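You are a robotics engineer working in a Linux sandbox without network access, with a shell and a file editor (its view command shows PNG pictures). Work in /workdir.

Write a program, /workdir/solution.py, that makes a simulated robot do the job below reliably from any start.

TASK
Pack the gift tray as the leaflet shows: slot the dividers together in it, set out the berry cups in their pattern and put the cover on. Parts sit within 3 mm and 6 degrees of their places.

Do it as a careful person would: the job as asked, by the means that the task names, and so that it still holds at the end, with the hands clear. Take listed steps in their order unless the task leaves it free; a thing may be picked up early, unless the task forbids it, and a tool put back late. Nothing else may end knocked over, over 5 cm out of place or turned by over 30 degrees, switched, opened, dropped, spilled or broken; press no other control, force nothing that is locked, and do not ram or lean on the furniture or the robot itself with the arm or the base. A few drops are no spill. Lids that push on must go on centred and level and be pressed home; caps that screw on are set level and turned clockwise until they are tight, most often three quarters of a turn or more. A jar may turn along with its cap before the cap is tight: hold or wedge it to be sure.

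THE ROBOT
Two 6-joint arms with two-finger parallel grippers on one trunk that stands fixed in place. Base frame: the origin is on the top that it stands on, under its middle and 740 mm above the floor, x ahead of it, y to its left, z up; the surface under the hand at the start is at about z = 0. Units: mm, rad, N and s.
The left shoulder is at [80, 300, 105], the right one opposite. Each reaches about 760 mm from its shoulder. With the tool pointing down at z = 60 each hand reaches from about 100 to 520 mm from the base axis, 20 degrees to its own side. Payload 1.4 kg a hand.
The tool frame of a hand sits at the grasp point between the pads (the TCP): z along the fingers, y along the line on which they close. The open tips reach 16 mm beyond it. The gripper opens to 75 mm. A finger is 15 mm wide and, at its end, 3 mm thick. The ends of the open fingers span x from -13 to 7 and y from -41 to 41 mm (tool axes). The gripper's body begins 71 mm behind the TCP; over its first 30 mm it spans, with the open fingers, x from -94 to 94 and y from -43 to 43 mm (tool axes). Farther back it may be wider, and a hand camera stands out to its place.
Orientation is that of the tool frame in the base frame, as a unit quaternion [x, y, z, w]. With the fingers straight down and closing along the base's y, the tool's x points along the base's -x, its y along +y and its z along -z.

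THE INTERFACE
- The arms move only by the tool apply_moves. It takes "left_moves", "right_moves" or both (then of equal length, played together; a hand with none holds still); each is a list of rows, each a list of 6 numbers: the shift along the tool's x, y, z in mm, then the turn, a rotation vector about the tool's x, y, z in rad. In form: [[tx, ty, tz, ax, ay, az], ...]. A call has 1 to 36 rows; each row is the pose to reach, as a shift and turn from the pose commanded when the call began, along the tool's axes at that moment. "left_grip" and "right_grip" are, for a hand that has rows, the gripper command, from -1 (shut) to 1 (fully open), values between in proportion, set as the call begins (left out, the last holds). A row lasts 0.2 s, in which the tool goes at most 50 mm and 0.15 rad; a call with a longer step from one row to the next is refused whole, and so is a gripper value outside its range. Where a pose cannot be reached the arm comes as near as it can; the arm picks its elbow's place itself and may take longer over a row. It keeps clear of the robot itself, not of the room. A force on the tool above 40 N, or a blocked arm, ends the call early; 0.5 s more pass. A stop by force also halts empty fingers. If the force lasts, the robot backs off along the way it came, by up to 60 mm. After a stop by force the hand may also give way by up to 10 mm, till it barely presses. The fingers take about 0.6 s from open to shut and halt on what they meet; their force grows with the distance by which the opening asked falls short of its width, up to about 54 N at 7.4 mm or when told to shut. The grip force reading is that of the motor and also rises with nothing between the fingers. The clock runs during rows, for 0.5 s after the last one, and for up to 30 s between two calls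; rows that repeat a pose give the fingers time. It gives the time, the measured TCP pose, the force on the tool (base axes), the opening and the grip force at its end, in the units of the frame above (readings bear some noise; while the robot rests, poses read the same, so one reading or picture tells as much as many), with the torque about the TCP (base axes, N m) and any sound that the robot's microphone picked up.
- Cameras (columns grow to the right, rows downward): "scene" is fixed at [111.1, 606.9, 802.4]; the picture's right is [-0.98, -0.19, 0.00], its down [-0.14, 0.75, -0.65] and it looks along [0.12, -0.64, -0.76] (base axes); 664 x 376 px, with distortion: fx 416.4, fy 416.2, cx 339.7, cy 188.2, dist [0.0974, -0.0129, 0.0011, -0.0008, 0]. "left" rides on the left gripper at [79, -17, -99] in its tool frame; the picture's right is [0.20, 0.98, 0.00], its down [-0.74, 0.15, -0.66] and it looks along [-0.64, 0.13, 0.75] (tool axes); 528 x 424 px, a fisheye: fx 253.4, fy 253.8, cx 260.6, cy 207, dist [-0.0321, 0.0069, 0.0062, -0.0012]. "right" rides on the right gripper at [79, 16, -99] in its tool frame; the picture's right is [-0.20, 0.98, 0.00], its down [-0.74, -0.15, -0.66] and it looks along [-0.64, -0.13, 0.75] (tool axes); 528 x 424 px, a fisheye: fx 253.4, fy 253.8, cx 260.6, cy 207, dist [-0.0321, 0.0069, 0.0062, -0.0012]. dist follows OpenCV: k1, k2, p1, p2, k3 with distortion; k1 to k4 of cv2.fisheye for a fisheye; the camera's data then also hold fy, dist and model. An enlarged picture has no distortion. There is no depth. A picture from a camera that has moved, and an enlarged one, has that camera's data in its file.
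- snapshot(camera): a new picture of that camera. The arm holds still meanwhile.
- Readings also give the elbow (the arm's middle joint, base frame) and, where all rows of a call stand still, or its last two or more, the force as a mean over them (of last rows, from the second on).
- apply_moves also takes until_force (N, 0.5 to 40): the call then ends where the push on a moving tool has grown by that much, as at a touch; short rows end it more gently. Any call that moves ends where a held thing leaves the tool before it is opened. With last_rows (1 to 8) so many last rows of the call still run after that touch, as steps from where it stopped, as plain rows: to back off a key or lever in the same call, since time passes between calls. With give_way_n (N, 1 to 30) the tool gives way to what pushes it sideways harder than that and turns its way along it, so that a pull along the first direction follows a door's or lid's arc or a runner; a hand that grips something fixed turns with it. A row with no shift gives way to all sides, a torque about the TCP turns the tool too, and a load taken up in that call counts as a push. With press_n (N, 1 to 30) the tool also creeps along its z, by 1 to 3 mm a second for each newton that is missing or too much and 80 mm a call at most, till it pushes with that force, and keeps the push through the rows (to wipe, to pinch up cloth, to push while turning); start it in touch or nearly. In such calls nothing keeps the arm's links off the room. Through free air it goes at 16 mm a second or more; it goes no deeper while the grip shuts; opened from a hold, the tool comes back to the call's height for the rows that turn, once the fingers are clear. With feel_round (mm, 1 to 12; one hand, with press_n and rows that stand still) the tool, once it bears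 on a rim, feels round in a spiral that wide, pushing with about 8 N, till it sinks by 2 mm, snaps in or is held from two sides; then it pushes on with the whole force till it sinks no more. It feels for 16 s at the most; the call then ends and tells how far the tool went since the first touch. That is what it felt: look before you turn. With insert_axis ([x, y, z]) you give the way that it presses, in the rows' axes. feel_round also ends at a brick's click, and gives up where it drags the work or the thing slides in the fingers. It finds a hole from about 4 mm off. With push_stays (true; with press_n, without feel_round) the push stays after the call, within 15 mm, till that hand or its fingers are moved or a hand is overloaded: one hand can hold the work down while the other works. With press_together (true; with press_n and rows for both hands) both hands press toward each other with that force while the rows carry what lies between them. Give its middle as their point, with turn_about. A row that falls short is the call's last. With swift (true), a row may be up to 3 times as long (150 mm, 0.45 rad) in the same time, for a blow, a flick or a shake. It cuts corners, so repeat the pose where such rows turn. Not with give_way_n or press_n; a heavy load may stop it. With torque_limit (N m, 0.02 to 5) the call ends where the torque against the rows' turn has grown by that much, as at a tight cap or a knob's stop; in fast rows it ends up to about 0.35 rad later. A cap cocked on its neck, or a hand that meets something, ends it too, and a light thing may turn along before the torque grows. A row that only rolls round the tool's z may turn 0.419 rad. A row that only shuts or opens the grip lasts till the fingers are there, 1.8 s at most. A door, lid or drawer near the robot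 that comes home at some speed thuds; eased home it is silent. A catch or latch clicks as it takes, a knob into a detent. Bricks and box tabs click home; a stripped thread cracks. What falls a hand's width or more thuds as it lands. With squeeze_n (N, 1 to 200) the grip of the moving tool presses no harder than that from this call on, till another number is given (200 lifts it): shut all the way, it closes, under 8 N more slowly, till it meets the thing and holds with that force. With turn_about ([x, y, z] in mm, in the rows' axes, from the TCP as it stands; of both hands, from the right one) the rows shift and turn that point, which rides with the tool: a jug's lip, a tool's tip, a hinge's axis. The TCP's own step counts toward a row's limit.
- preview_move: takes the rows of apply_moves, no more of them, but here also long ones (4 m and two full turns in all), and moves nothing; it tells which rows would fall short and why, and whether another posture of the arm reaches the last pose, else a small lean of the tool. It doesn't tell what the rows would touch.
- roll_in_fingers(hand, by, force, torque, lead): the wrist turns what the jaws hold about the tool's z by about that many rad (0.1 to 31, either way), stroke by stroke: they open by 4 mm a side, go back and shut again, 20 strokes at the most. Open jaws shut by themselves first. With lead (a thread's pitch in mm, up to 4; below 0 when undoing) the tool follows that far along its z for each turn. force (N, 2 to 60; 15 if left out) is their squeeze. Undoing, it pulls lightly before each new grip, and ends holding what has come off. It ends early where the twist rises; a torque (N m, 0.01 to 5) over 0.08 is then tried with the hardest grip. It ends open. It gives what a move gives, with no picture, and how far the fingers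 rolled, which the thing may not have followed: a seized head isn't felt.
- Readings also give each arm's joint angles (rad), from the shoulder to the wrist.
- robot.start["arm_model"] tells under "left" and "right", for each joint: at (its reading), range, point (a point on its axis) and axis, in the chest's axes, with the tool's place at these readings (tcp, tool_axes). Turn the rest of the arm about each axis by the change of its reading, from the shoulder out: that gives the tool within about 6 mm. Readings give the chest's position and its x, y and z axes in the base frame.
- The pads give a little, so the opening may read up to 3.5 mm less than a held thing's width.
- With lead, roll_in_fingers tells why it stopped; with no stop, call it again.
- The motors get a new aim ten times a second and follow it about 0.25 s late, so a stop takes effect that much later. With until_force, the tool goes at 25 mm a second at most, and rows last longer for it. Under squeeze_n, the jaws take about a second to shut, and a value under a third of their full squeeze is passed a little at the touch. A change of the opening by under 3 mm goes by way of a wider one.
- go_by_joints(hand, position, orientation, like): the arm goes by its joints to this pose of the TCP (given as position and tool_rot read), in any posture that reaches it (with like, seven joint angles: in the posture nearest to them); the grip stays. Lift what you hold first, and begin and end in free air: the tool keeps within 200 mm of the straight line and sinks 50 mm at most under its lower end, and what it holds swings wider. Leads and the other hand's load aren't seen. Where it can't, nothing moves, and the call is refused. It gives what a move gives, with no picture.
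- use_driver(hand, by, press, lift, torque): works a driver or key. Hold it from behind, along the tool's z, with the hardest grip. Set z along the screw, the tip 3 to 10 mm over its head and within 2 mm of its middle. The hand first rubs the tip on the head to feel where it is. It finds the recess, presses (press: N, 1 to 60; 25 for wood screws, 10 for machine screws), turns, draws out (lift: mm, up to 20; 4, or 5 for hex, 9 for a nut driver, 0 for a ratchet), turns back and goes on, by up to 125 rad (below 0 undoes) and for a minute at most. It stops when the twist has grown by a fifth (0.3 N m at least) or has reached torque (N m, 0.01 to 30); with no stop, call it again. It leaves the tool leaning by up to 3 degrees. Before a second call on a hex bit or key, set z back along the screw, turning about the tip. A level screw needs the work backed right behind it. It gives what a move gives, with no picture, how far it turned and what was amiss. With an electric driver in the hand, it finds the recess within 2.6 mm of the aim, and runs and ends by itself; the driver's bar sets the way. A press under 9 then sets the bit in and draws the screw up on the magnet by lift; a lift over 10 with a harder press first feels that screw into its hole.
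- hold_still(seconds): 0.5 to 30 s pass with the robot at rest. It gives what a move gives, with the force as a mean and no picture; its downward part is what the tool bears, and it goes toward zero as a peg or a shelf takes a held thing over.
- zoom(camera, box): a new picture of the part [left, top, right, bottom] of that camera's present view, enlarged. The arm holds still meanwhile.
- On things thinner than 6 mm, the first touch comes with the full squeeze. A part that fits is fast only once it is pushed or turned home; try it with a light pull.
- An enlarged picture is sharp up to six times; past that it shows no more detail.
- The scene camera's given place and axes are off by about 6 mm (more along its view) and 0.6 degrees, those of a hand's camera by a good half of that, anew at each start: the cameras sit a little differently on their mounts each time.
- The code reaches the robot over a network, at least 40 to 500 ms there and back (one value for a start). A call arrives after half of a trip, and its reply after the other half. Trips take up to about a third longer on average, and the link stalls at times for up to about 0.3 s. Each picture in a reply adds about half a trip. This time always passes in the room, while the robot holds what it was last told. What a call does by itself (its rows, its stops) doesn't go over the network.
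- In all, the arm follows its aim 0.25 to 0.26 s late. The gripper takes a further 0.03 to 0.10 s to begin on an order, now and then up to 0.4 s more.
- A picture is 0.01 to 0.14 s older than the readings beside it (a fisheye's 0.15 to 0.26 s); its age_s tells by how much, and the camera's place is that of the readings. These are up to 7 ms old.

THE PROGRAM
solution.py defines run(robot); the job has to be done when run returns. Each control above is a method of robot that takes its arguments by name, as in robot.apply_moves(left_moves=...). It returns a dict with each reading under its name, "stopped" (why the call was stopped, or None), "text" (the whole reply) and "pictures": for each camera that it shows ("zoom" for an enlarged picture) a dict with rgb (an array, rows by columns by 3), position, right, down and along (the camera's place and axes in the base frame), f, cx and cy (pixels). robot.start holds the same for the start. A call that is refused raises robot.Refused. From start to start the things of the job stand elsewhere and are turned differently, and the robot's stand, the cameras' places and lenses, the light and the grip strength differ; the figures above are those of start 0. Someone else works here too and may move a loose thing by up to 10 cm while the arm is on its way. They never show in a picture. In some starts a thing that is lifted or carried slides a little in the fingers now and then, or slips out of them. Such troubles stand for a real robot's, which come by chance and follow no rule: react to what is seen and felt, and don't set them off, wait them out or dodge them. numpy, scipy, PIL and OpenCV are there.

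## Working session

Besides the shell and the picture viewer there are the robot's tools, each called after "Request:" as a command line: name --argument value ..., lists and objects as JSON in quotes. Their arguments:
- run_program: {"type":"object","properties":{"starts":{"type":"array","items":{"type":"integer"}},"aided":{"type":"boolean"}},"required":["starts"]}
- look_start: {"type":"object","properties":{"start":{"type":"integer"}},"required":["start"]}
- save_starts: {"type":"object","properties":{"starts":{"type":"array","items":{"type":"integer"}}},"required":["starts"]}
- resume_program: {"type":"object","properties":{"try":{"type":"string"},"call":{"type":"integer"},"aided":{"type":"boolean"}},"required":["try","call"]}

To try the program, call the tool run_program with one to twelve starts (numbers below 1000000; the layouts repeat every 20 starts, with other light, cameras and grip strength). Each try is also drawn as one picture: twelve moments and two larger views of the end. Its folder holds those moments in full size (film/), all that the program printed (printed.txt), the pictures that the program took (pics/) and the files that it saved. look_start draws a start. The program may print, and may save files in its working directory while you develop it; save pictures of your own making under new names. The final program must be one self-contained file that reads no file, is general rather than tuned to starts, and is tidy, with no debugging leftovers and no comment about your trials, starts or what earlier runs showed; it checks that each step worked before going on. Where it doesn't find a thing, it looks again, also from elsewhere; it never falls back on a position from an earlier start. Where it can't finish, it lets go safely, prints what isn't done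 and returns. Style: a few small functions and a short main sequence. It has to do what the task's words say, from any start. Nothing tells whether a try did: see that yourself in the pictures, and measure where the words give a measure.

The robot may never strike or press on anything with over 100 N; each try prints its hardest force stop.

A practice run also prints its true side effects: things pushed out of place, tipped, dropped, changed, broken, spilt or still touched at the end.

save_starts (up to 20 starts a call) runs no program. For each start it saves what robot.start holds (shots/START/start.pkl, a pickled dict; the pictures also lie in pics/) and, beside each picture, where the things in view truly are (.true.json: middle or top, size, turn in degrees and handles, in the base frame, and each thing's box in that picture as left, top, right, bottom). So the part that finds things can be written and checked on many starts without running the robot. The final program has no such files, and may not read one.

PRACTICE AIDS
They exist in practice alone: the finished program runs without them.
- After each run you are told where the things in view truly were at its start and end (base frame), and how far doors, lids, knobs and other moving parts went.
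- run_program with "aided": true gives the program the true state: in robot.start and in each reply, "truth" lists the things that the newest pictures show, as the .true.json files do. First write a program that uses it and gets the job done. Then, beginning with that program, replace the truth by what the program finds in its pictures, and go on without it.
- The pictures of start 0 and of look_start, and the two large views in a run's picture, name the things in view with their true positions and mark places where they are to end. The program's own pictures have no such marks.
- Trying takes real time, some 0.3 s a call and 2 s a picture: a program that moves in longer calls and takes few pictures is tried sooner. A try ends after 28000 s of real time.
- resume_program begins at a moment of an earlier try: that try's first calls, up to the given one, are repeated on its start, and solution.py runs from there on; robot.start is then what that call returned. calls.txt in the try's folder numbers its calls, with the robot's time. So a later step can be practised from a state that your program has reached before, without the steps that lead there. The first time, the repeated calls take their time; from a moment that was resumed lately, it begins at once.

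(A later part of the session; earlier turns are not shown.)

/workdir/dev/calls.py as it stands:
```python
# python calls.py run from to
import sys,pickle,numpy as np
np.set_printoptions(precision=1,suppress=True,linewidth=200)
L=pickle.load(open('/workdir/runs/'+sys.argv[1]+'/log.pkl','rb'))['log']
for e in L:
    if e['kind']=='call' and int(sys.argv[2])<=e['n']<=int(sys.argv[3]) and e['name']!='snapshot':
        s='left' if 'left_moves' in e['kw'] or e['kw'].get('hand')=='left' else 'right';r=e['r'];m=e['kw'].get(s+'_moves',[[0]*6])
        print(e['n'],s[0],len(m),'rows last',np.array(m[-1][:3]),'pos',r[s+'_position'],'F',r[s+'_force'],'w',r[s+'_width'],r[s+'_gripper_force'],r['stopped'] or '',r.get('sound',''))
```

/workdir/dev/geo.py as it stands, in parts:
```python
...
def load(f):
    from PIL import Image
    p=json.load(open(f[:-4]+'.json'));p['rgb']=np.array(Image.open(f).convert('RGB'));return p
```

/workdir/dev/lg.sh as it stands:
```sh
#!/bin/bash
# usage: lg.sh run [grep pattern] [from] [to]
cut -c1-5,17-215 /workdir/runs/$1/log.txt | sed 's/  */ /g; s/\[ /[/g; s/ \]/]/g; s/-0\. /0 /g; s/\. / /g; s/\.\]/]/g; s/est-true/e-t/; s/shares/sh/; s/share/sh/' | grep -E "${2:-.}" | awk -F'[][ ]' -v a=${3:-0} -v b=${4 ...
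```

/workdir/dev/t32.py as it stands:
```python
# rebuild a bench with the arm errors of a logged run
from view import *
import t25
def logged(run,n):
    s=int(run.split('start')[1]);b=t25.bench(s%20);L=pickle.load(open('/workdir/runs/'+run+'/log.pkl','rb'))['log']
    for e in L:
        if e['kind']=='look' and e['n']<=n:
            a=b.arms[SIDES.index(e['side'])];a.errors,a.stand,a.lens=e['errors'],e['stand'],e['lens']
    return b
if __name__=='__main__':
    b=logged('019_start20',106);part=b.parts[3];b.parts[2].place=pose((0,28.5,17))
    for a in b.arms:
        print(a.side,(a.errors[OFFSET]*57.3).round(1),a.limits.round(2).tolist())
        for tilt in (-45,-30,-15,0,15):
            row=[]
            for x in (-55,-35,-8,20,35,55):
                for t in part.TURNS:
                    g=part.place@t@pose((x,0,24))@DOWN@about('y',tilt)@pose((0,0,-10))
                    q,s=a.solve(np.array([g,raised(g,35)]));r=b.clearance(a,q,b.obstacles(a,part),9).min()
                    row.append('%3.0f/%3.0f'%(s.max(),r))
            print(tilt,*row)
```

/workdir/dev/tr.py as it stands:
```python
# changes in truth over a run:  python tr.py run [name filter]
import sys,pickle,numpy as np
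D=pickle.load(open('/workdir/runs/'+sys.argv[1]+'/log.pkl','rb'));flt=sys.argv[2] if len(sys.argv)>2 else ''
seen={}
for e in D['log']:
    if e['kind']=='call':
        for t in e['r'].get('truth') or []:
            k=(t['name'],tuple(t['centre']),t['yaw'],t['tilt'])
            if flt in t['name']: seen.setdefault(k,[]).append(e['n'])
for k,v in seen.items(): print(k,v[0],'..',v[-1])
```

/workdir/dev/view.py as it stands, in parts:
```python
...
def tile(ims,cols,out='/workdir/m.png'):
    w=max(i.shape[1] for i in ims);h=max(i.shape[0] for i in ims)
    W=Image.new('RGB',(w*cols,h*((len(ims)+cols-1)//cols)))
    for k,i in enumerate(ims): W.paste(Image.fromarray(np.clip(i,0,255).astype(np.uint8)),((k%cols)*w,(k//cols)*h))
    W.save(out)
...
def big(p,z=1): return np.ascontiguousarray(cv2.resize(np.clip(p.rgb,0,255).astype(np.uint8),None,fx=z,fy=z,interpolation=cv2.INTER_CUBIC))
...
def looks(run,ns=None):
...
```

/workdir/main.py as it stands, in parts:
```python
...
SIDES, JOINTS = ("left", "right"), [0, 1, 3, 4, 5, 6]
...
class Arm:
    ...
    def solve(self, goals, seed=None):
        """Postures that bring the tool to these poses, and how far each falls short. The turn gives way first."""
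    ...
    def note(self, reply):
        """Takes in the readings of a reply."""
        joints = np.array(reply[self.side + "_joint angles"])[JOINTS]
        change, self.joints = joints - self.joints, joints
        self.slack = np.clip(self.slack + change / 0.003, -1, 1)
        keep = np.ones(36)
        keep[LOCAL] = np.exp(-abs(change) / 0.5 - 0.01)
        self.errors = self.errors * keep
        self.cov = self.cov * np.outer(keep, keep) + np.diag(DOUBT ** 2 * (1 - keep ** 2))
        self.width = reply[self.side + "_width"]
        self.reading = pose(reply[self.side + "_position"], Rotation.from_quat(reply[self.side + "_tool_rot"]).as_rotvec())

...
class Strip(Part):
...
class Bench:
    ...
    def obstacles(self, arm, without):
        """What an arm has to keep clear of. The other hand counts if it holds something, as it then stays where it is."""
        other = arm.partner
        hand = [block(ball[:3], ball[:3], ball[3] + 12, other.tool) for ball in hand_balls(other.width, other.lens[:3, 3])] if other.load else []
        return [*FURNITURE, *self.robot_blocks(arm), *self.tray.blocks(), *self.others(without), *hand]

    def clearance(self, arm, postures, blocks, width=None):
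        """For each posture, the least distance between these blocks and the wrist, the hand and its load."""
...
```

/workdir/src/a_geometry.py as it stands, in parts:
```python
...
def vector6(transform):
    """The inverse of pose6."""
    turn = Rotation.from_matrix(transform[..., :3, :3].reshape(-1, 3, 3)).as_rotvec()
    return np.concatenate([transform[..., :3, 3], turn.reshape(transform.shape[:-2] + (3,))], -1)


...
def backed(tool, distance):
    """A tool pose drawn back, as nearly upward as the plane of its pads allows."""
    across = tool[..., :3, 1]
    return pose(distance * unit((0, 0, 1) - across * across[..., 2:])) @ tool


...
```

```bash
cd /workdir/dev; for s in 26 27 31; do echo == $s; ./lg.sh 020_start$s 'DROP|FIND|PICK|HANDOVER|DONE|FAILED|NOT HOME|!!|END' | head -60; done; cat t25.py
```

```text
== 26
[28 PICK gold divider [-75 255 12 0 0 90] 2 goals cost 16 left tilt 0
[40 DROP gold divider 0.5 0 [-23 127 68 0 0 0]
[49 FIND gold divider ok lean 1 [-21.2 127.1 13.4 0.1 -0.7 0.2] e-t [-0.32 0.09 1.42] tilt 0 yaw -180.0
[49 PICK gold divider [-21 127 13 0 -1 0] 2 goals cost 16 left tilt 1
[69 DONE gold divider [28.5 0] 0.52
[69 PICK gold divider [-30 255 12 0 0 90] 2 goals cost 22 left tilt 0
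[79 DROP gold divider 0.1 -6 [-30 230 61 -4 6 -90]
[88 FIND gold divider ok lean 6 [-29.7 228.4 23.6 -4.8 4.9 90.7] e-t [-0.75 -0.13 2.5] tilt 6 yaw -89.0
[88 PICK gold divider [-30 228 24 -5 5 91] 2 goals cost 19 left tilt 6
[108 DONE gold divider [-28.5 0] 0.31
[112 PICK white divider [140 0 12 0 0 90] 2 goals cost 17 left tilt 0
[122 DROP white divider 0.5 -6 [70 14 66 -6 2 -45]
[131 FIND white divider ok lean 87 [72.4 15.8 46.3 40.6 98 102.7] e-t [-0.67 -0.36 1.02] tilt 90 yaw -45.0
[131 PICK white divider [185 0 12 0 0 90] 2 goals cost 18 left tilt 11
[149 DROP white divider 0.1 -6 [168 3 74 -5 5 -81]
[158 FIND white divider ok lean 87 [168.5 2 25.2 60.7 75 78.6] e-t [0.2 0.72 1.05] tilt 90 yaw -79.0
[158 PICK white divider [73 16 46 41 98 103] 9 goals cost 56 left OTHERGRIP tilt 3
[170 HANDOVER
[173 PICK white divider [-29 -81 83 45 12 28] 2 goals cost inf right tilt 50
[173 FAILED no hand can reach the white divider
[173 FAILED the white divider can't be set down as it is held
[182 FIND white divider ok lean 106 [-19.9 -99.5 41.1 105.6 27.4 40] e-t [0.41 -0.33 0.27] tilt 106 yaw -141.0
[182 PICK white divider [-20 -100 41 106 27 40] 9 goals cost 52 right OTHERGRIP tilt 21
[194 HANDOVER
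[197 PICK white divider [-30 -83 85 15 59 140] 2 goals cost 32 left tilt 47
[222 NOT HOME 4.7
[243 FIND white divider ok lean 3 [4.1 29.9 20.2 2.8 -0.7 -0.1] e-t [1.96 0.25 3.15] tilt 0 yaw 0.0
[243 PICK white divider [4 30 20 3 -1 -0] 2 goals cost 16 left tilt 3
[248 FAILED something has been moved
[254 FIND white divider ok lean 5 [4.1 30.5 22.2 5 -0.4 0] e-t [1.97 0.31 5.19] tilt 0 yaw 0.0
[254 PICK white divider [4 31 22 5 0 0] 2 goals cost 16 left tilt 5
[259 FAILED something has been moved
[265 FIND white divider ok lean 2 [3 29.5 19.8 1.9 -0.7 -0] e-t [0.81 0.05 2.79] tilt 0 yaw 0.0
[265 PICK white divider [3 30 20 2 -1 -0] 2 goals cost 16 left tilt 2
[270 FAILED something has been moved
[276 FIND white divider ok lean 4 [3.7 30.3 21.6 4.1 -0.7 -0] e-t [1.5 0.3 4.58] tilt 0 yaw 0.0
[276 PICK white divider [4 30 22 4 -1 -0] 2 goals cost 16 left tilt 4
[279 FAILED something has been moved
[285 FIND white divider ok lean 2 [3.3 29.7 18.9 1.9 -0.4 0.1] e-t [1.22 0.25 1.88] tilt 0 yaw 0.0
[285 DONE white divider [0 28.5] 0.96
[285 PICK white divider [168 2 25 61 75 79] 9 goals cost 61 left OTHERGRIP tilt 16
[300 HANDOVER
[303 PICK white divider [-30 -83 84 45 12 29] 2 goals cost inf right tilt 50
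[303 FAILED no hand can reach the white divider
[303 FAILED the white divider can't be set down as it is held
[312 FIND white divider ok lean 108 [-16.8 -104.7 39.2 107.7 22.3 32.7] e-t [-0.02 -0.5 0.95] tilt 108 yaw -148.0
[312 PICK white divider [-17 -105 39 108 22 33] 9 goals cost 52 right OTHERGRIP tilt 21
[327 HANDOVER
[330 PICK white divider [-31 -83 85 16 59 140] 2 goals cost 46 left tilt 46
[370 DONE white divider [0 -28.5] 0.13
[375 END cpu 41 {'in go_by_joints': 1, 'in apply_moves': 507, 'in snapshot': 97}
== 27
[28 PICK gold divider [-30 255 12 0 0 90] 2 goals cost 16 left tilt 0
[40 DROP gold divider 0.9 0 [22 25 78 1 0 -72]
[49 FIND gold divider ok lean 12 [22.2 25.1 35 6.3 -12.1 107.1] e-t [-0.23 0.27 1.68] tilt 12 yaw 108.0
[49 PICK gold divider [22 25 35 6 -12 107] 2 goals cost 16 left tilt 5
[73 DONE gold divider [28.5 0] 0.10
[73 PICK gold divider [-75 255 12 0 0 90] 2 goals cost 16 left tilt 0
[85 DROP gold divider 0.9 -12 [-34 25 61 -9 8 -72]
[94 FIND gold divider ok lean 85 [-34.2 22.2 33.6 63.9 75.4 94.1] e-t [-0.11 -0.08 0.91] tilt 86 yaw 111.0
[94 PICK gold divider [-34 22 34 64 75 94] 9 goals cost 54 left OTHERGRIP tilt 12
[107 HANDOVER
[110 PICK gold divider [-28 -179 82 44 18 43] 2 goals cost inf right tilt 50
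[110 FAILED no hand can reach the gold divider
[110 FAILED the gold divider can't be set down as it is held
[119 FIND gold divider ok lean 90 [-26.3 -181.1 13.1 84.7 34.7 35.2] e-t [-0.46 -1.06 0.23] tilt 90 yaw 45.0
[119 PICK gold divider [-26 -181 13 85 35 35] 9 goals cost 63 left OTHERGRIP tilt 0
[130 HANDOVER
[133 PICK gold divider [-27 -180 84 45 6 14] 2 goals cost inf right tilt 49
[133 FAILED no hand can reach the gold divider
[133 FAILED the gold divider can't be set down as it is held
[143 FIND gold divider ok lean 42 [-26.6 -181.4 12.9 42.2 5.2 13.9] e-t [-0.24 -0.57 0.2] tilt 43 yaw 14.0
[143 PICK pink cup [73 -234 12 0 0 -0] 168 goals cost 166 right tilt 0
[153 DROP pink cup 1.0 6 [60 -495 65 4 4 90]
[222 FAILED the pink cup was not found
[223 END cpu 32 {'in go_by_joints': 1, 'in apply_moves': 309, 'in snapshot': 80}
== 31
[28 PICK gold divider [-75 255 12 0 0 90] 2 goals cost 16 left tilt 0
[40 DROP gold divider 0.5 0 [-23 128 80 0 0 -0]
[49 FIND gold divider ok lean 1 [-26.6 124.9 16.4 0.7 -0.5 -0.6] e-t [-1.7 -0.26 4.35] tilt 0 yaw 179.0
[49 PICK gold divider [-27 125 16 1 0 -1] 2 goals cost 15 left tilt 1
[72 DONE gold divider [28.5 0] 0.26
[72 PICK gold divider [-30 255 12 0 0 90] 2 goals cost 19 left tilt 11
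[83 DROP gold divider 0.3 12 [-30 178 74 12 5 36]
[92 FIND gold divider ok lean 91 [-65.8 208.7 25.4 72.8 61.4 51] e-t [-0.38 -0.34 1.17] tilt 88 yaw -107.0
[92 PICK gold divider [-66 209 25 73 61 51] 9 goals cost 55 left OTHERGRIP tilt 7
[105 HANDOVER
[108 PICK gold divider [-30 -178 84 46 7 14] 2 goals cost inf right tilt 49
[108 FAILED no hand can reach the gold divider
[108 FAILED the gold divider can't be set down as it is held
[117 FIND gold divider ok lean 90 [-30.8 -183.9 13.5 82.6 40.9 41.2] e-t [0.33 -0.34 0.62] tilt 90 yaw -127.0
[117 PICK gold divider [-31 -184 14 83 41 41] 9 goals cost 62 left OTHERGRIP tilt 0
[128 HANDOVER
[131 PICK gold divider [-31 -179 87 43 18 42] 2 goals cost inf right tilt 49
[131 FAILED no hand can reach the gold divider
[131 FAILED the gold divider can't be set down as it is held
[140 FIND gold divider ok lean 10 [-8.6 -203.8 12.1 9 4.1 51.3] e-t [0.2 -0.32 -0.06] tilt 10 yaw -129.0
[140 PICK gold divider [-9 -204 12 9 4 51] 2 goals cost 20 right tilt 24
[163 NOT HOME 5.6
[176 DONE gold divider [-28.5 0] 0.22
[181 PICK white divider [140 0 12 0 0 90] 2 goals cost 16 left tilt 0
[191 DROP white divider 0.7 12 [42 21 68 12 -2 -27]
[200 FIND white divider ok lean 94 [39.9 18.3 48.7 -28.7 -115.8 108.8] e-t [-0.53 -0.05 1.77] tilt 90 yaw -27.0
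[200 PICK white divider [185 0 12 0 0 90] 2 goals cost 33 left tilt 0
[211 DROP white divider 1.0 -12 [0 29 56 -12 1 -0]
[220 FIND white divider ok lean 88 [1.7 31.9 48.4 -88.3 1.7 -0.7] e-t [0.05 -0.07 0.78] tilt 92 yaw 178.0
[220 PICK white divider [40 19 49 -29 -116 109] 2 goals cost inf left tilt 93
[220 FAILED no hand can reach the white divider
[220 PICK white divider [40 19 49 -29 -116 109] 2 goals cost inf left tilt 93
[220 FAILED no hand can reach the white divider
[220 PICK white divider [40 19 49 -29 -116 109] 2 goals cost inf left tilt 93
[220 FAILED no hand can reach the white divider
[220 PICK white divider [40 19 49 -29 -116 109] 2 goals cost inf left tilt 93
[220 FAILED no hand can reach the white divider
[220 PICK white divider [40 19 49 -29 -116 109] 2 goals cost inf left tilt 93
[220 FAILED no hand can reach the white divider
[220 PICK white divider [40 19 49 -29 -116 109] 2 goals cost inf left tilt 93
[220 FAILED no hand can reach the white divider
[220 PICK white divider [40 19 49 -29 -116 109] 2 goals cost inf left tilt 93
[220 FAILED no hand can reach the white divider
[220 PICK white divider [40 19 49 -29 -116 109] 2 goals cost inf left tilt 93
[220 FAILED no hand can reach the white divider
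[220 FAILED the white divider is not in its place
[221 END cpu 38 {'in go_by_joints': 1, 'in apply_moves': 265, 'in snapshot': 63}
# offline planner: whole job with teleporting pick/put
from view import *
import time, main
class R: pass
def bench(s,seed=0):
    d=pickle.load(open(f'/workdir/shots/{s}/start.pkl','rb'));r=R();r.start=d;o,T=truth(s)
    S=[Strip("gold divider", GOLD, at) for at in HOLDERS[:2]] + [Strip("white divider", WHITE, at) for at in HOLDERS[2:]]
    C=[Cup("dark cup", DARK)] + [Cup(name, colour) for name, colour in [("white cup", WHITE), ("pink cup", PINK)] * 4]
    t=[t for t in T if 'cover' in t['name']][0];cov=Cover();cov.place=pose((*t['at'][:2],12))@about('z',t['yaw']);cov.lost=False
    TC=[t for t in T if 'cup' in t['name']];np.random.RandomState(seed).shuffle(TC)
    for c,t in zip(C,TC):
        c.lost=False;c.place=cup_poses(*t['at'][:2])[0]
        x,y=t['at'][:2];yaw=-90 if y<-385 else 0 if x>215 else 180
        if t['tilt']>30: c.place=cup_poses(*t['at'][:2])[0]@about('z',yaw)@pose((0,0,20))@about('y',t['tilt'])@pose((0,0,-22))
    b=Bench(r,pose(-o),S+[cov]+C[:len(TC)])
    for a in b.arms:
        aside = np.array([(yaw, -0.3, 1.9, 1.35, np.pi / 2, 0) for yaw in (-0.9, -0.6, -0.3, 0)]);a.joints=aside[np.minimum(b.clearance(a, aside, FURNITURE), 70).argmax()]
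    return b
out=[]
def pick(b,m,w):
    arm,part,grasp=m.arm,m.part,m.grasp;part.place=part.place@m.turn;arm.hold=m.grip
    if np.isinf(m.cost): out.append('NOREACH');raise Failed('x')
    arm.load=part;part.in_hand=inv(grasp)
    out.append(('' if m.grip is part.GRIP else '*')+'%s%s%.0f'%(part.name[0]+part.name.split()[-1][0],arm.side[0].upper(),(180-lean(part.place@grasp))*np.sign((part.place@grasp)[2,0]+1e-3)));arm.c=m.cost
def put(b,arm,goals):
    part=arm.load;costs = goal_costs(b, arm, part, goals, arm.hold, inv(part.in_hand))
    goal=goals.poses[costs.argmin()];tl=180-lean(goal@inv(part.in_hand));arm.c-=goals.costs[costs.argmin()]
    part.place = b.tray.place @ goal
    if 5 < lean(goal) < 45: part.place = cup_poses(*part.place[:2, 3])[0]
    out[-1]+=('' if b.tray.covers(goal) else '>%.0f(%d,%d,lean %.0f)'%(tl,*goal[:2,3],lean(goal)))+('!%.0f'%arm.c if arm.c>25 else '');arm.load=part.in_hand=None
main.pick=pick;main.put=put
if __name__=='__main__':
  for s in map(int,sys.argv[1:]) if sys.argv[1:] else range(20):
    b=bench(s);out.clear();t0=time.time()
    for jobs in LEAFLET_STEPS.values():
        for name,goal in jobs:
            if all(p.packed for p in b.parts if p.name==name): continue
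            try: fit_in(b,name,goal)
            except Failed as e: out.append('FAIL '+str(e))
    print('%2d'%s,len(out),*out,'%.0fs'%(time.time()-t0),flush=True)
```

```bash
cd /workdir/dev; ./lg.sh 020_start26 . 197 262; python calls.py 020_start21 76 90; python tr.py 020_start21 strip
```

```text
[197 look r sh 0.54 0.53 jump [-0.75 -1.01 -1.59 -0.23 0.06 0.05] at [-16 -89 102] tray [0.55 1.23 0.13] e-t [-0.33 0.49 -0.49]
[197 inhand sh [0.7] w 27.8 [15.64 13.76 -10.22 90 -1.88 0.47] place [-29.97 -83.36 84.91 15.32 58.94 139.7] e-t [-1.03 -1.65 1.69] tilt 46 yaw -31.0
[197 PICK white divider [-30 -83 85 15 59 140] 2 goals cost 32 left tilt 47
[200 look l sh 0.37 0.63 jump [0.07 0.17 -0.23 0.08 -0.07 0] at [-46 -7 138] tray [0.74 1.19 -0.04] e-t [-0.45 0.23 -0.49]
[200 measure white divider True sh 0.92 [-29.59 -81.78 83.49 -45.38 11.05 -30.19] e-t [-0.59 -0.01 0.19] tilt 46 yaw -31.0
[202 look l sh 0.39 0.63 jump [-0.04 0.14 -0.26 0.04 0 0.01] at [-49 -13 127] tray [0.78 1.1 -0.05] e-t [-0.26 0.19 -0.49]
[202 measure white divider True sh 0.94 [-29.74 -81.81 83.62 -45.6 11.08 -30.26] e-t [-0.72 -0.01 0.29] tilt 46 yaw -31.0
[211 look l sh 0.62 0.68 jump [-0.2 0 -0.18 0.05 0.04 -0.02] at [-62 -33 140] tray [0.64 1.37 -0.07] e-t [-0.22 0.1 -0.49]
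[211 inhand sh [1] w 0.7 [44.63 -0.07 -43.54 -0.05 11.11 -0.03] place [-29.6 -81.49 117.61 -45.75 11.48 -30.11] e-t [-0.51 0.32 0.23] tilt 47 yaw -31.0
[211 PUT white divider 2 left tilt 48
[214 look l sh 0.60 0.69 jump [0.21 0.32 -0.2 0.03 0.08 -0] at [-51 31 83] tray [1.12 1.03 0.07] e-t [-0.36 0.37 -0.49]
[214 inhand sh [0.73] w 0.7 [43.49 -0.14 -43.79 -0.1 11.67 -0.11] place [0.34 30.48 48.11 -0.09 0.61 -0.11] e-t [-1.51 -0.5 0.1] tilt 0 yaw 0.0
[218 look l sh 0.61 0.68 jump [0.26 -0.28 0.22 -0.1 -0.04 0.02] at [-50 30 83] tray [1.13 1.02 0.08] e-t [0.12 0.03 -0.49]
[218 inhand sh [0.7] w 0.7 [43.39 -0.18 -43.87 -0.13 11.83 -0.12] place [1.48 29.7 48.63 -0.06 0.25 0.08] e-t [-1.46 -0.28 -0.37] tilt 0 yaw 0.0
[222 NOT HOME 4.7
[224 look l sh 0.61 0.68 jump [0.5 0.29 -0.03 0.02 -0.02 0.13] at [-51 29 84] tray [1.88 0.31 0.07] e-t [-0.87 1.02 -0.49]
[224 inhand sh [0.7] w 1.2 [50.12 -0.18 -31.6 -0.15 -2.61 -0.18] place [5.03 28.18 64.07 -1.05 -15.24 -0.56] e-t [-1.65 -0.55 4.57] tilt 11 yaw 0.0
[227 look l sh 0.83 0.73 jump [-0.64 -0.48 0.02 -0.03 0.06 -0.18] at [-47 28 84] tray [1.59 0.52 0.07] e-t [-0.12 0.31 -0.49]
[227 inhand sh [1] w 1.2 [49.99 -0.29 -32.27 -0.24 -1.36 -0.24] place [1.68 27.8 49.53 -0.29 1.08 -0.1] e-t [-0.06 -0.13 4.53] tilt 4 yaw 0.0
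[231 look l sh 0.82 0.70 jump [0.71 0.03 0.18 -0.04 -0.1 0.14] at [-48 29 82] tray [1.43 0.04 0.02] e-t [-0.41 -0.48 -0.49]
[231 inhand sh [1] w 1.2 [49.49 -0.4 -32.9 -0.33 -0.33 -0.28] place [1.07 28.88 48.18 -0.06 1.03 -0.06] e-t [-0.68 -1.1 4.18] tilt 3 yaw 0.0
[237 look l sh 0.74 0.68 jump [-0.47 -0.24 0.08 -0.02 0.06 -0.09] at [-49 29 87] tray [2 0.36 0.14] e-t [-0.57 0.04 -0.49]
[237 measure white divider False sh 0.26 [1.93 28.86 17.01 0 0 0.14] e-t [-0.07 -0.14 0.01] tilt 0 yaw 0.0
[239 look l sh 0.60 0.77 jump [-0.45 0.27 -0.16 0.02 0.12 0.08] at [-23 29 161] tray [1.7 0.48 0.11] e-t [0 0.36 -0.49]
[241 look l sh 0.74 0.84 jump [0.42 -0.44 0.04 -0.03 -0.13 -0.06] at [9 35 164] tray [1.69 0.55 0.14] e-t [-0.3 0.48 -0.49]
[243 look l sh 0.72 0.96 jump [0.05 0.6 0.11 0.08 -0.04 0.11] at [2 74 159] tray [1.44 0.23 0.05] e-t [-0.31 0.55 -0.49]
[243 FIND white divider ok lean 3 [4.1 29.9 20.2 2.8 -0.7 -0.1] e-t [1.96 0.25 3.15] tilt 0 yaw 0.0
[243 found all
[243 PICK white divider [4 30 20 3 -1 -0] 2 goals cost 16 left tilt 3
[246 look l sh 0.59 0.83 jump [-0.17 -0.67 -0.21 0 0.01 -0.13] at [-3 25 124] tray [1.57 0.51 0.02] e-t [-0.56 0.23 -0.49]
[246 measure white divider True sh 0.71 [4 31 20.09 4.07 -0.77 -0.03] e-t [1.82 1 3.05] tilt 0 yaw 0.0
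[248 look l sh 0.62 0.82 jump [0.37 -0.33 -0.33 -0.06 -0.07 -0.01] at [-4 28 83] tray [1.73 0.42 0.07] e-t [-0.43 0.51 -0.49]
[248 measure white divider False sh 0.33 [4.13 30.9 20.09 4.07 -0.77 0.02] e-t [1.95 0.91 3.05] tilt 0 yaw 0.0
[248 FAILED something has been moved
[250 look l sh 0.65 0.85 jump [-0.23 0.08 0.32 -0.01 0.03 0.07] at [12 32 165] tray [1.78 0.42 0.05] e-t [-0.27 0.42 -0.49]
[252 look l sh 0.73 0.84 jump [0.01 -0.31 0.76 -0.1 -0.14 0.01] at [11 37 165] tray [1.75 0.48 0.15] e-t [-0.22 0.42 -0.49]
[254 look l sh 0.73 0.94 jump [-0.49 0.23 0.25 0.05 -0.05 -0.05] at [4 76 157] tray [1.52 0.19 0.08] e-t [-0.25 0.48 -0.49]
[254 FIND white divider ok lean 5 [4.1 30.5 22.2 5 -0.4 0] e-t [1.97 0.31 5.19] tilt 0 yaw 0.0
[254 found all
[254 PICK white divider [4 31 22 5 0 0] 2 goals cost 16 left tilt 5
[257 look l sh 0.60 0.81 jump [0.11 -0.32 -0.68 -0.02 0.11 0.01] at [-2 20 123] tray [1.6 0.33 0.03] e-t [-0.48 0.19 -0.49]
[257 measure white divider True sh 0.43 [4.17 30.61 22.23 5.06 -0.5 0.05] e-t [2.05 0.37 5.18] tilt 0 yaw 0.0
[259 look l sh 0.62 0.81 jump [0.57 -0.51 0.63 -0.1 -0.19 -0.03] at [-3 24 85] tray [1.75 0.39 0.07] e-t [-0.4 0.33 -0.49]
[259 measure white divider False sh 0.37 [4.3 30.68 22.23 5.06 -0.49 0.09] e-t [2.18 0.44 5.18] tilt 0 yaw 0.0
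[259 FAILED something has been moved
[261 look l sh 0.61 0.85 jump [0.18 0.27 -0.12 0.1 -0.03 0] at [14 31 163] tray [1.75 0.43 0.05] e-t [-0.25 0.39 -0.49]
77 l 7 rows last [ 0.9 -1.  49.9] pos [247.1, 345.6, 71.8] F [1.0, 0.1, -0.5] w 42.1 0.2  
79 l 4 rows last [ 0.1  1.  15. ] pos [247.7, 347.5, 55.7] F [0.9, -1.2, 0.4] w 42.1 0.2  
80 l 4 rows last [ 0.2 -0.2 16.9] pos [247.7, 348.8, 43.1] F [-0.9, -1.4, 1.4] w 41.8 0.1  
81 l 3 rows last [ 0.1  0.  -0. ] pos [247.6, 348.9, 42.4] F [-0.4, -0.3, 1.0] w 42.2 0.1  
82 l 3 rows last [ 0.1 -0.   0.2] pos [247.5, 348.9, 42.3] F [-1.1, -0.6, 2.8] w 41.7 0.0  
83 l 3 rows last [-0.2 -0.3 -0. ] pos [247.6, 348.4, 42.3] F [-0.6, -1.0, 2.6] w 41.7 0.1  
84 l 3 rows last [-0.3 -0.3 -0. ] pos [247.6, 348.6, 42.2] F [-1.4, -1.1, 2.4] w 41.7 0.1  
85 l 3 rows last [0.1 0.2 4.4] pos [247.5, 349.0, 42.0] F [-2.6, -0.5, 6.6] w 41.5 0.0  
86 l 1 rows last [-0.  0.  0.] pos [249.0, 348.3, 39.1] F [-2.5, -1.0, 2.3] w 0.4 0.0  
87 l 6 rows last [ -1.1   4.6 -38.1] pos [250.0, 348.6, 74.3] F [1.0, -1.1, 0.7] w 0.3 0.1  
88 l 1 rows last [0. 0. 0.] pos [249.9, 348.6, 74.3] F [0.9, -0.4, -0.4] w 40.0 0.1  
89 l 11 rows last [-51.    4.9 -88. ] pos [290.7, 318.5, 160.9] F [-1.1, -0.3, 0.0] w 40.0 0.0  
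('divider strip', (215.0, 435.0, 26.0), -90.0, 0) 1 .. 62
('divider strip', (260.0, 435.0, 26.0), -90.0, 0) 1 .. 39
('divider strip', (430.0, 180.0, 26.0), -90.0, 0) 1 .. 237
('divider strip', (475.0, 180.0, 26.0), -90.0, 0) 1 .. 237
('divider strip', (260.0, 435.0, 60.0), -90.0, 0) 40 .. 41
('divider strip', (319.0, 194.0, 138.0), 14.0, 87) 42 .. 43
('divider strip', (319.0, 193.0, 131.0), 7.0, 70) 44 .. 44
('divider strip', (321.0, 184.0, 35.0), 21.0, 86) 45 .. 237
('divider strip', (215.0, 435.0, 62.0), -90.0, 0) 63 .. 64
('divider strip', (273.0, 328.0, 63.0), -33.0, 21) 65 .. 65
('divider strip', (285.0, 330.0, 22.0), -31.0, 86) 66 .. 83
('divider strip', (286.0, 330.0, 22.0), -31.0, 86) 84 .. 85
('divider strip', (286.0, 331.0, 20.0), -29.0, 83) 86 .. 127
('divider strip', (286.0, 332.0, 20.0), -30.0, 83) 128 .. 148
('divider strip', (286.0, 331.0, 20.0), -30.0, 83) 149 .. 211
('divider strip', (285.0, 330.0, 20.0), -30.0, 83) 212 .. 233
('divider strip', (284.0, 330.0, 20.0), -30.0, 86) 234 .. 234
('divider strip', (284.0, 330.0, 20.0), -30.0, 90) 235 .. 237
```

```bash
cd /workdir/dev; cat > t35.py <<'E'
# replay the hand-over planning
from view import *
import t32, main
def state(run,n):
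    b=t32.logged(run,n);L=pickle.load(open('/workdir/runs/'+run+'/log.pkl','rb'))['log']
    for e in L:
        if e['n']>n: break
        if e['kind']=='call':
            for a in b.arms:
                if a.side+'_width' in e['r']: a.joints=np.array(e['r'][a.side+'_joint angles'])[JOINTS];a.width=e['r'][a.side+'_width']
        if e['kind']=='look': b.tray.place=e['tray'];side=e['side']
        if e['kind']=='hand': h=e
    s=next(p for p in b.parts if p.name==h['name']);s.place,s.in_hand=h['place'],h['in_hand'];a=b.arms[SIDES.index(side)];a.load=s;a.hold=Strip.BY_EDGES
    return b,a,s
if __name__=='__main__':
  for run,n in (('020_start24',85),('020_start26',197),('020_start26',173)):
    b,a,s=state(run,n);o=a.partner
    print(run,a.side,'in hand',vector6(inv(s.in_hand)),'width',a.width)
    for t in s.TURNS:
        T=s.place@t@s.GRIP.poses
        q,short=o.solve(T);hi,sh2=o.solve(backed(T,35),q)
        room=b.clearance(o,q,b.obstacles(o,s),14);a.load=None;room0=b.clearance(o,q,b.obstacles(o,s),14);a.load=s
        for k in range(0,64,8): print(' x',s.GRIP.poses[k+2][0,3],'down',T[k:k+4,2,2],'short',short[k:k+4],sh2[k:k+4],'room',room[k:k+4].round(),room0[k:k+4].round())
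E
OMP_NUM_THREADS=1 python t35.py
```

```text
020_start24 left in hand [40.68  9.52 14.27 -0.03 -2.21  2.21] width 27.9
 x -50.0 down [-0.64 -0.68 -0.7  -0.68] short [0. 0. 0. 0.] [0. 0. 0. 0.] room [38. 37. 32. 13.] [38. 37. 37. 37.]
 x -35.0 down [-0.64 -0.68 -0.7  -0.68] short [0. 0. 0. 0.] [0. 0. 0. 0.] room [44. 39. 28. 12.] [46. 45. 45. 45.]
 x -20.0 down [-0.64 -0.68 -0.7  -0.68] short [0. 0. 0. 0.] [0.   0.   0.   0.23] room [29. 25. 18.  5.] [51. 53. 55. 55.]
 x -8.000000000000002 down [-0.64 -0.68 -0.7  -0.68] short [0. 0. 0. 0.] [0.   0.   0.   1.39] room [17. 14.  9.  1.] [50. 54. 59. 64.]
 x 3.9999999999999987 down [-0.64 -0.68 -0.7  -0.68] short [0. 0. 0. 0.] [0.   0.   0.   2.58] room [ 5.  2. -1. -9.] [50. 57. 64. 62.]
 x 20.0 down [-0.64 -0.68 -0.7  -0.68] short [0. 0. 0. 0.] [0.   0.   0.   4.21] room [ -9. -13. -16. -11.] [53. 62. 72. 54.]
 x 35.0 down [-0.64 -0.68 -0.7  -0.68] short [0.   0.   0.   0.68] [0.  0.  0.  5.8] room [-15. -14. -13. -13.] [58. 70. 67. 49.]
 x 50.0 down [-0.64 -0.68 -0.7  -0.68] short [0.   0.   0.   2.55] [0.   0.   0.   7.44] room [-12. -13. -15. -16.] [65. 77. 62. 48.]
 x -50.0 down [-0.65 -0.69 -0.7  -0.67] short [51.44 44.16 37.02 27.77] [54.84 47.76 40.57 31.15] room [-14. -15. -14. -13.] [33. 36. 38. 31.]
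 x -35.0 down [-0.65 -0.69 -0.7  -0.67] short [51.35 43.95 36.7  27.32] [55.07 47.77 40.45 30.87] room [-12. -11. -13. -16.] [29. 33. 35. 32.]
 x -20.0 down [-0.65 -0.69 -0.7  -0.67] short [51.21 43.69 36.33 26.79] [55.25 47.73 40.28 30.53] room [-9. -7. -5. -1.] [29. 34. 36. 36.]
 x -8.000000000000002 down [-0.65 -0.69 -0.7  -0.67] short [51.04 43.43 35.97 26.3 ] [55.32 47.65 40.09 30.21] room [3. 5. 7. 8.] [32. 37. 40. 41.]
 x 3.9999999999999987 down [-0.65 -0.69 -0.7  -0.67] short [50.82 43.12 35.57 25.76] [55.3  47.51 39.86 29.83] room [15. 17. 18. 19.] [38. 42. 45. 34.]
 x 20.0 down [-0.65 -0.69 -0.7  -0.67] short [50.43 42.6  34.93 24.93] [55.13 47.22 39.44 29.22] room [30. 32. 34. 18.] [48. 51. 38. 18.]
 x 35.0 down [-0.65 -0.69 -0.7  -0.67] short [49.95 42.01 34.22 24.03] [54.83 46.83 38.93 28.53] room [45. 39. 24.  2.] [51. 39. 24.  2.]
 x 50.0 down [-0.65 -0.69 -0.7  -0.67] short [49.33 41.29 33.37 22.99] [54.38 46.3  38.29 27.68] room [ 42.  26.  10. -14.] [ 42.  26.  10. -14.]
020_start26 right in hand [-15.15  10.62  14.    -0.01  -2.2    2.2 ] width 27.8
 x -50.0 down [-0.65 -0.69 -0.7  -0.67] short [50.12 42.78 35.6  26.32] [53.73 46.41 39.15 29.69] room [ -8. -10. -11. -12.] [50. 48. 47. 46.]
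 x -35.0 down [-0.65 -0.69 -0.7  -0.67] short [49.96 42.51 35.23 25.82] [53.8  46.33 38.96 29.36] room [-14. -14. -13. -14.] [47. 46. 45. 45.]
 x -20.0 down [-0.65 -0.69 -0.7  -0.67] short [49.74 42.18 34.8  25.25] [53.81 46.2  38.72 28.97] room [-12. -12. -11. -13.] [45. 45. 45. 44.]
 x -8.000000000000002 down [-0.65 -0.69 -0.7  -0.67] short [49.52 41.88 34.41 24.74] [53.76 46.05 38.48 28.6 ] room [-13. -13. -11. -14.] [44. 44. 45. 45.]
 x 3.9999999999999987 down [-0.65 -0.69 -0.7  -0.67] short [49.24 41.52 33.97 24.17] [53.66 45.85 38.19 28.18] room [-11. -11. -13. -16.] [44. 45. 46. 46.]
 x 20.0 down [-0.65 -0.69 -0.7  -0.67] short [48.79 40.96 33.29 23.31] [53.41 45.5  37.72 27.52] room [-7. -6. -4. -1.] [46. 47. 48. 49.]
 x 35.0 down [-0.65 -0.69 -0.7  -0.67] short [48.27 40.33 32.54 22.38] [53.07 45.06 37.17 26.79] room [ 4.  6.  8. 11.] [48. 50. 51. 51.]
 x 50.0 down [-0.65 -0.69 -0.7  -0.67] short [47.63 39.59 31.68 21.33] [52.59 44.5  36.49 25.92] room [15. 15. 18. 22.] [46. 46. 46. 46.]
 x -50.0 down [-0.65 -0.68 -0.7  -0.68] short [0. 0. 0. 0.] [0.   0.   0.   0.62] room [16. 13.  8.  1.] [46. 46. 46. 47.]
 x -35.0 down [-0.65 -0.68 -0.7  -0.68] short [0. 0. 0. 0.] [0.   0.   0.   1.86] room [  4.   2.  -1. -10.] [52. 52. 52. 53.]
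 x -20.0 down [-0.65 -0.68 -0.7  -0.68] short [0. 0. 0. 0.] [0.   0.   0.   3.15] room [ -9. -13. -15. -11.] [50. 50. 50. 50.]
 x -8.000000000000002 down [-0.65 -0.68 -0.7  -0.68] short [0. 0. 0. 0.] [0.   0.   0.   4.21] room [-13. -15. -15. -12.] [47. 48. 47. 47.]
 x 3.9999999999999987 down [-0.65 -0.68 -0.7  -0.68] short [0. 0. 0. 0.] [0.  0.  0.  5.3] room [-15. -15. -14. -12.] [45. 46. 46. 45.]
 x 20.0 down [-0.65 -0.68 -0.7  -0.68] short [0.   0.   0.   1.51] [0.   0.   0.   6.81] room [-12. -11. -13. -15.] [44. 44. 44. 44.]
 x 35.0 down [-0.65 -0.68 -0.7  -0.68] short [0.   0.   0.   3.21] [0.   0.   0.   8.28] room [-7. -6. -4. -2.] [43. 44. 44. 43.]
 x 50.0 down [-0.65 -0.68 -0.7  -0.68] short [0.   0.   0.   4.96] [0.   0.   0.   9.81] room [ 3.  8. 11. 13.] [44. 44. 44. 44.]
020_start26 left in hand [-12.2   11.01  13.72   1.57   0.01  -0.01] width 27.7
 x -50.0 down [-0.65 -0.69 -0.7  -0.67] short [0. 0. 0. 0.] [0.   0.   0.   3.45] room [ -7. -10. -13. -11.] [53. 53. 52. 52.]
 x -35.0 down [-0.65 -0.69 -0.7  -0.67] short [0. 0. 0. 0.] [0.   0.   0.   4.59] room [-13. -15. -14. -11.] [48. 48. 48. 48.]
 x -20.0 down [-0.65 -0.69 -0.7  -0.67] short [0. 0. 0. 0.] [0.   0.   0.   5.78] room [-13. -12. -12. -14.] [45. 45. 45. 45.]
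 x -8.000000000000002 down [-0.65 -0.69 -0.7  -0.67] short [0.   0.   0.   1.13] [0.   0.   0.   6.78] room [-13. -11. -13. -15.] [43. 43. 43. 42.]
 x 3.9999999999999987 down [-0.65 -0.69 -0.7  -0.67] short [0.   0.   0.   2.36] [0.  0.  0.  7.8] room [-10.  -9.  -8.  -5.] [41. 42. 42. 41.]
 x 20.0 down [-0.65 -0.69 -0.7  -0.67] short [0.   0.   0.   4.04] [0.   0.   0.   9.22] room [ 1.  6.  8. 10.] [41. 41. 42. 41.]
 x 35.0 down [-0.65 -0.69 -0.7  -0.67] short [0.   0.   0.   5.66] [ 0.    0.    0.   10.61] room [15. 20. 23. 25.] [41. 41. 42. 41.]
 x 50.0 down [-0.65 -0.69 -0.7  -0.67] short [0.   0.   0.   7.32] [ 0.    0.    0.   12.06] room [28. 34. 38. 40.] [43. 43. 43. 43.]
 x -50.0 down [-0.65 -0.68 -0.7  -0.67] short [51.82 44.99 38.12 29.1 ] [54.53 48.28 41.47 32.34] room [  3.  -1.  -5. -12.] [17. 40. 49. 47.]
 x -35.0 down [-0.65 -0.68 -0.7  -0.67] short [51.85 44.87 37.86 28.7 ] [54.74 48.38 41.41 32.1 ] room [ -6.  -7.  -9. -14.] [29. 43. 45. 44.]
 x -20.0 down [-0.65 -0.68 -0.7  -0.67] short [51.85 44.7  37.56 28.23] [54.98 48.46 41.32 31.82] room [-10. -10. -11. -13.] [35. 41. 43. 43.]
 x -8.000000000000002 down [-0.65 -0.68 -0.7  -0.67] short [51.82 44.53 37.28 27.8 ] [55.24 48.49 41.2  31.55] room [-13. -15. -14. -14.] [35. 42. 43. 42.]
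 x 3.9999999999999987 down [-0.65 -0.68 -0.7  -0.67] short [51.74 44.31 36.94 27.32] [55.57 48.48 41.05 31.23] room [-14. -13. -13. -12.] [38. 42. 42. 39.]
 x 20.0 down [-0.65 -0.68 -0.7  -0.67] short [51.54 43.93 36.41 26.58] [55.97 48.37 40.75 30.71] room [-13. -13. -11. -15.] [42. 43. 44. 38.]
 x 35.0 down [-0.65 -0.68 -0.7  -0.67] short [51.25 43.47 35.81 25.78] [56.01 48.15 40.37 30.11] room [ -9. -12. -14. -13.] [43. 45. 44. 37.]
 x 50.0 down [-0.65 -0.68 -0.7  -0.67] short [50.83 42.9  35.09 24.85] [55.8  47.78 39.86 29.39] room [-5. -3. -1.  2.] [46. 47. 44. 37.]
```

```bash
cd /workdir/dev; ./lg.sh 020_start21 . 73 95; python - <<'E'
from view import *
P=looks('020_start21',[72,73,76,78])
print([p.n for p in P])
tile([big(p,1.5) for p in P],2)
E
```

```text
[73 look l sh 0.56 0.79 jump [0.03 -0.21 -0.05 0.04 -0.01 -0.18] at [-37 180 158] tray [-0.34 -0.59 -0.03] e-t [-0.06 -0.4 -0.5]
[73 FIND gold divider ok lean 83 [-11.7 137.3 21.5 30.6 102.5 117.2] e-t [0.45 -0.77 1.19] tilt 86 yaw -31.0
[73 found all
[73 PICK gold divider [-12 137 21 31 103 117] 9 goals cost 62 left OTHERGRIP tilt 7
[76 look l sh 0.70 0.75 jump [-0.42 0.6 -0.24 0 0.29 -0.02] at [-47 161 123] tray [-0.58 -0.78 -0.09] e-t [-0.34 -0.59 -0.5]
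[76 measure gold divider True sh 0.88 [-12.94 137.7 21.72 31 102.48 117.24] e-t [-0.77 -0.4 1.42] tilt 86 yaw -31.0
[78 look l sh 0.72 0.71 jump [-0.54 -0.39 -0.33 -0.02 0.2 -0.06] at [-44 165 74] tray [-0.41 -0.44 -0.18] e-t [-0.58 -0.78 -0.5]
[78 measure gold divider True sh 0.88 [-12.81 137.93 21.46 31.03 102.56 117.16] e-t [-0.63 -0.17 1.14] tilt 86 yaw -31.0
[88 FAILED the gold divider is not in the hand
[90 look l sh 0.56 0.71 jump [0.16 -0.13 0.28 -0.03 -0.13 0.04] at [-1 138 164] tray [0.17 -0.19 0.01] e-t [-0.41 -0.44 -0.5]
[92 look l sh 0.54 0.86 jump [-0.11 -0.34 -0.14 -0.02 0.05 -0.12] at [-8 146 165] tray [-0.01 -0.23 0.02] e-t [0.17 -0.19 -0.5]
[94 look l sh 0.56 0.79 jump [-0.22 0.2 0.04 0.06 0.03 0.02] at [-35 176 158] tray [-0.3 -0.28 0] e-t [-0.01 -0.23 -0.5]
[94 FIND gold divider ok lean 82 [-11.4 138.9 19.5 30.9 101.8 119.9] e-t [-0.5 -0.11 1.55] tilt 83 yaw -29.0
[94 found all
[94 PICK gold divider [-11 139 20 31 102 120] 9 goals cost 62 left OTHERGRIP tilt 9
[73, 76, 78]
```

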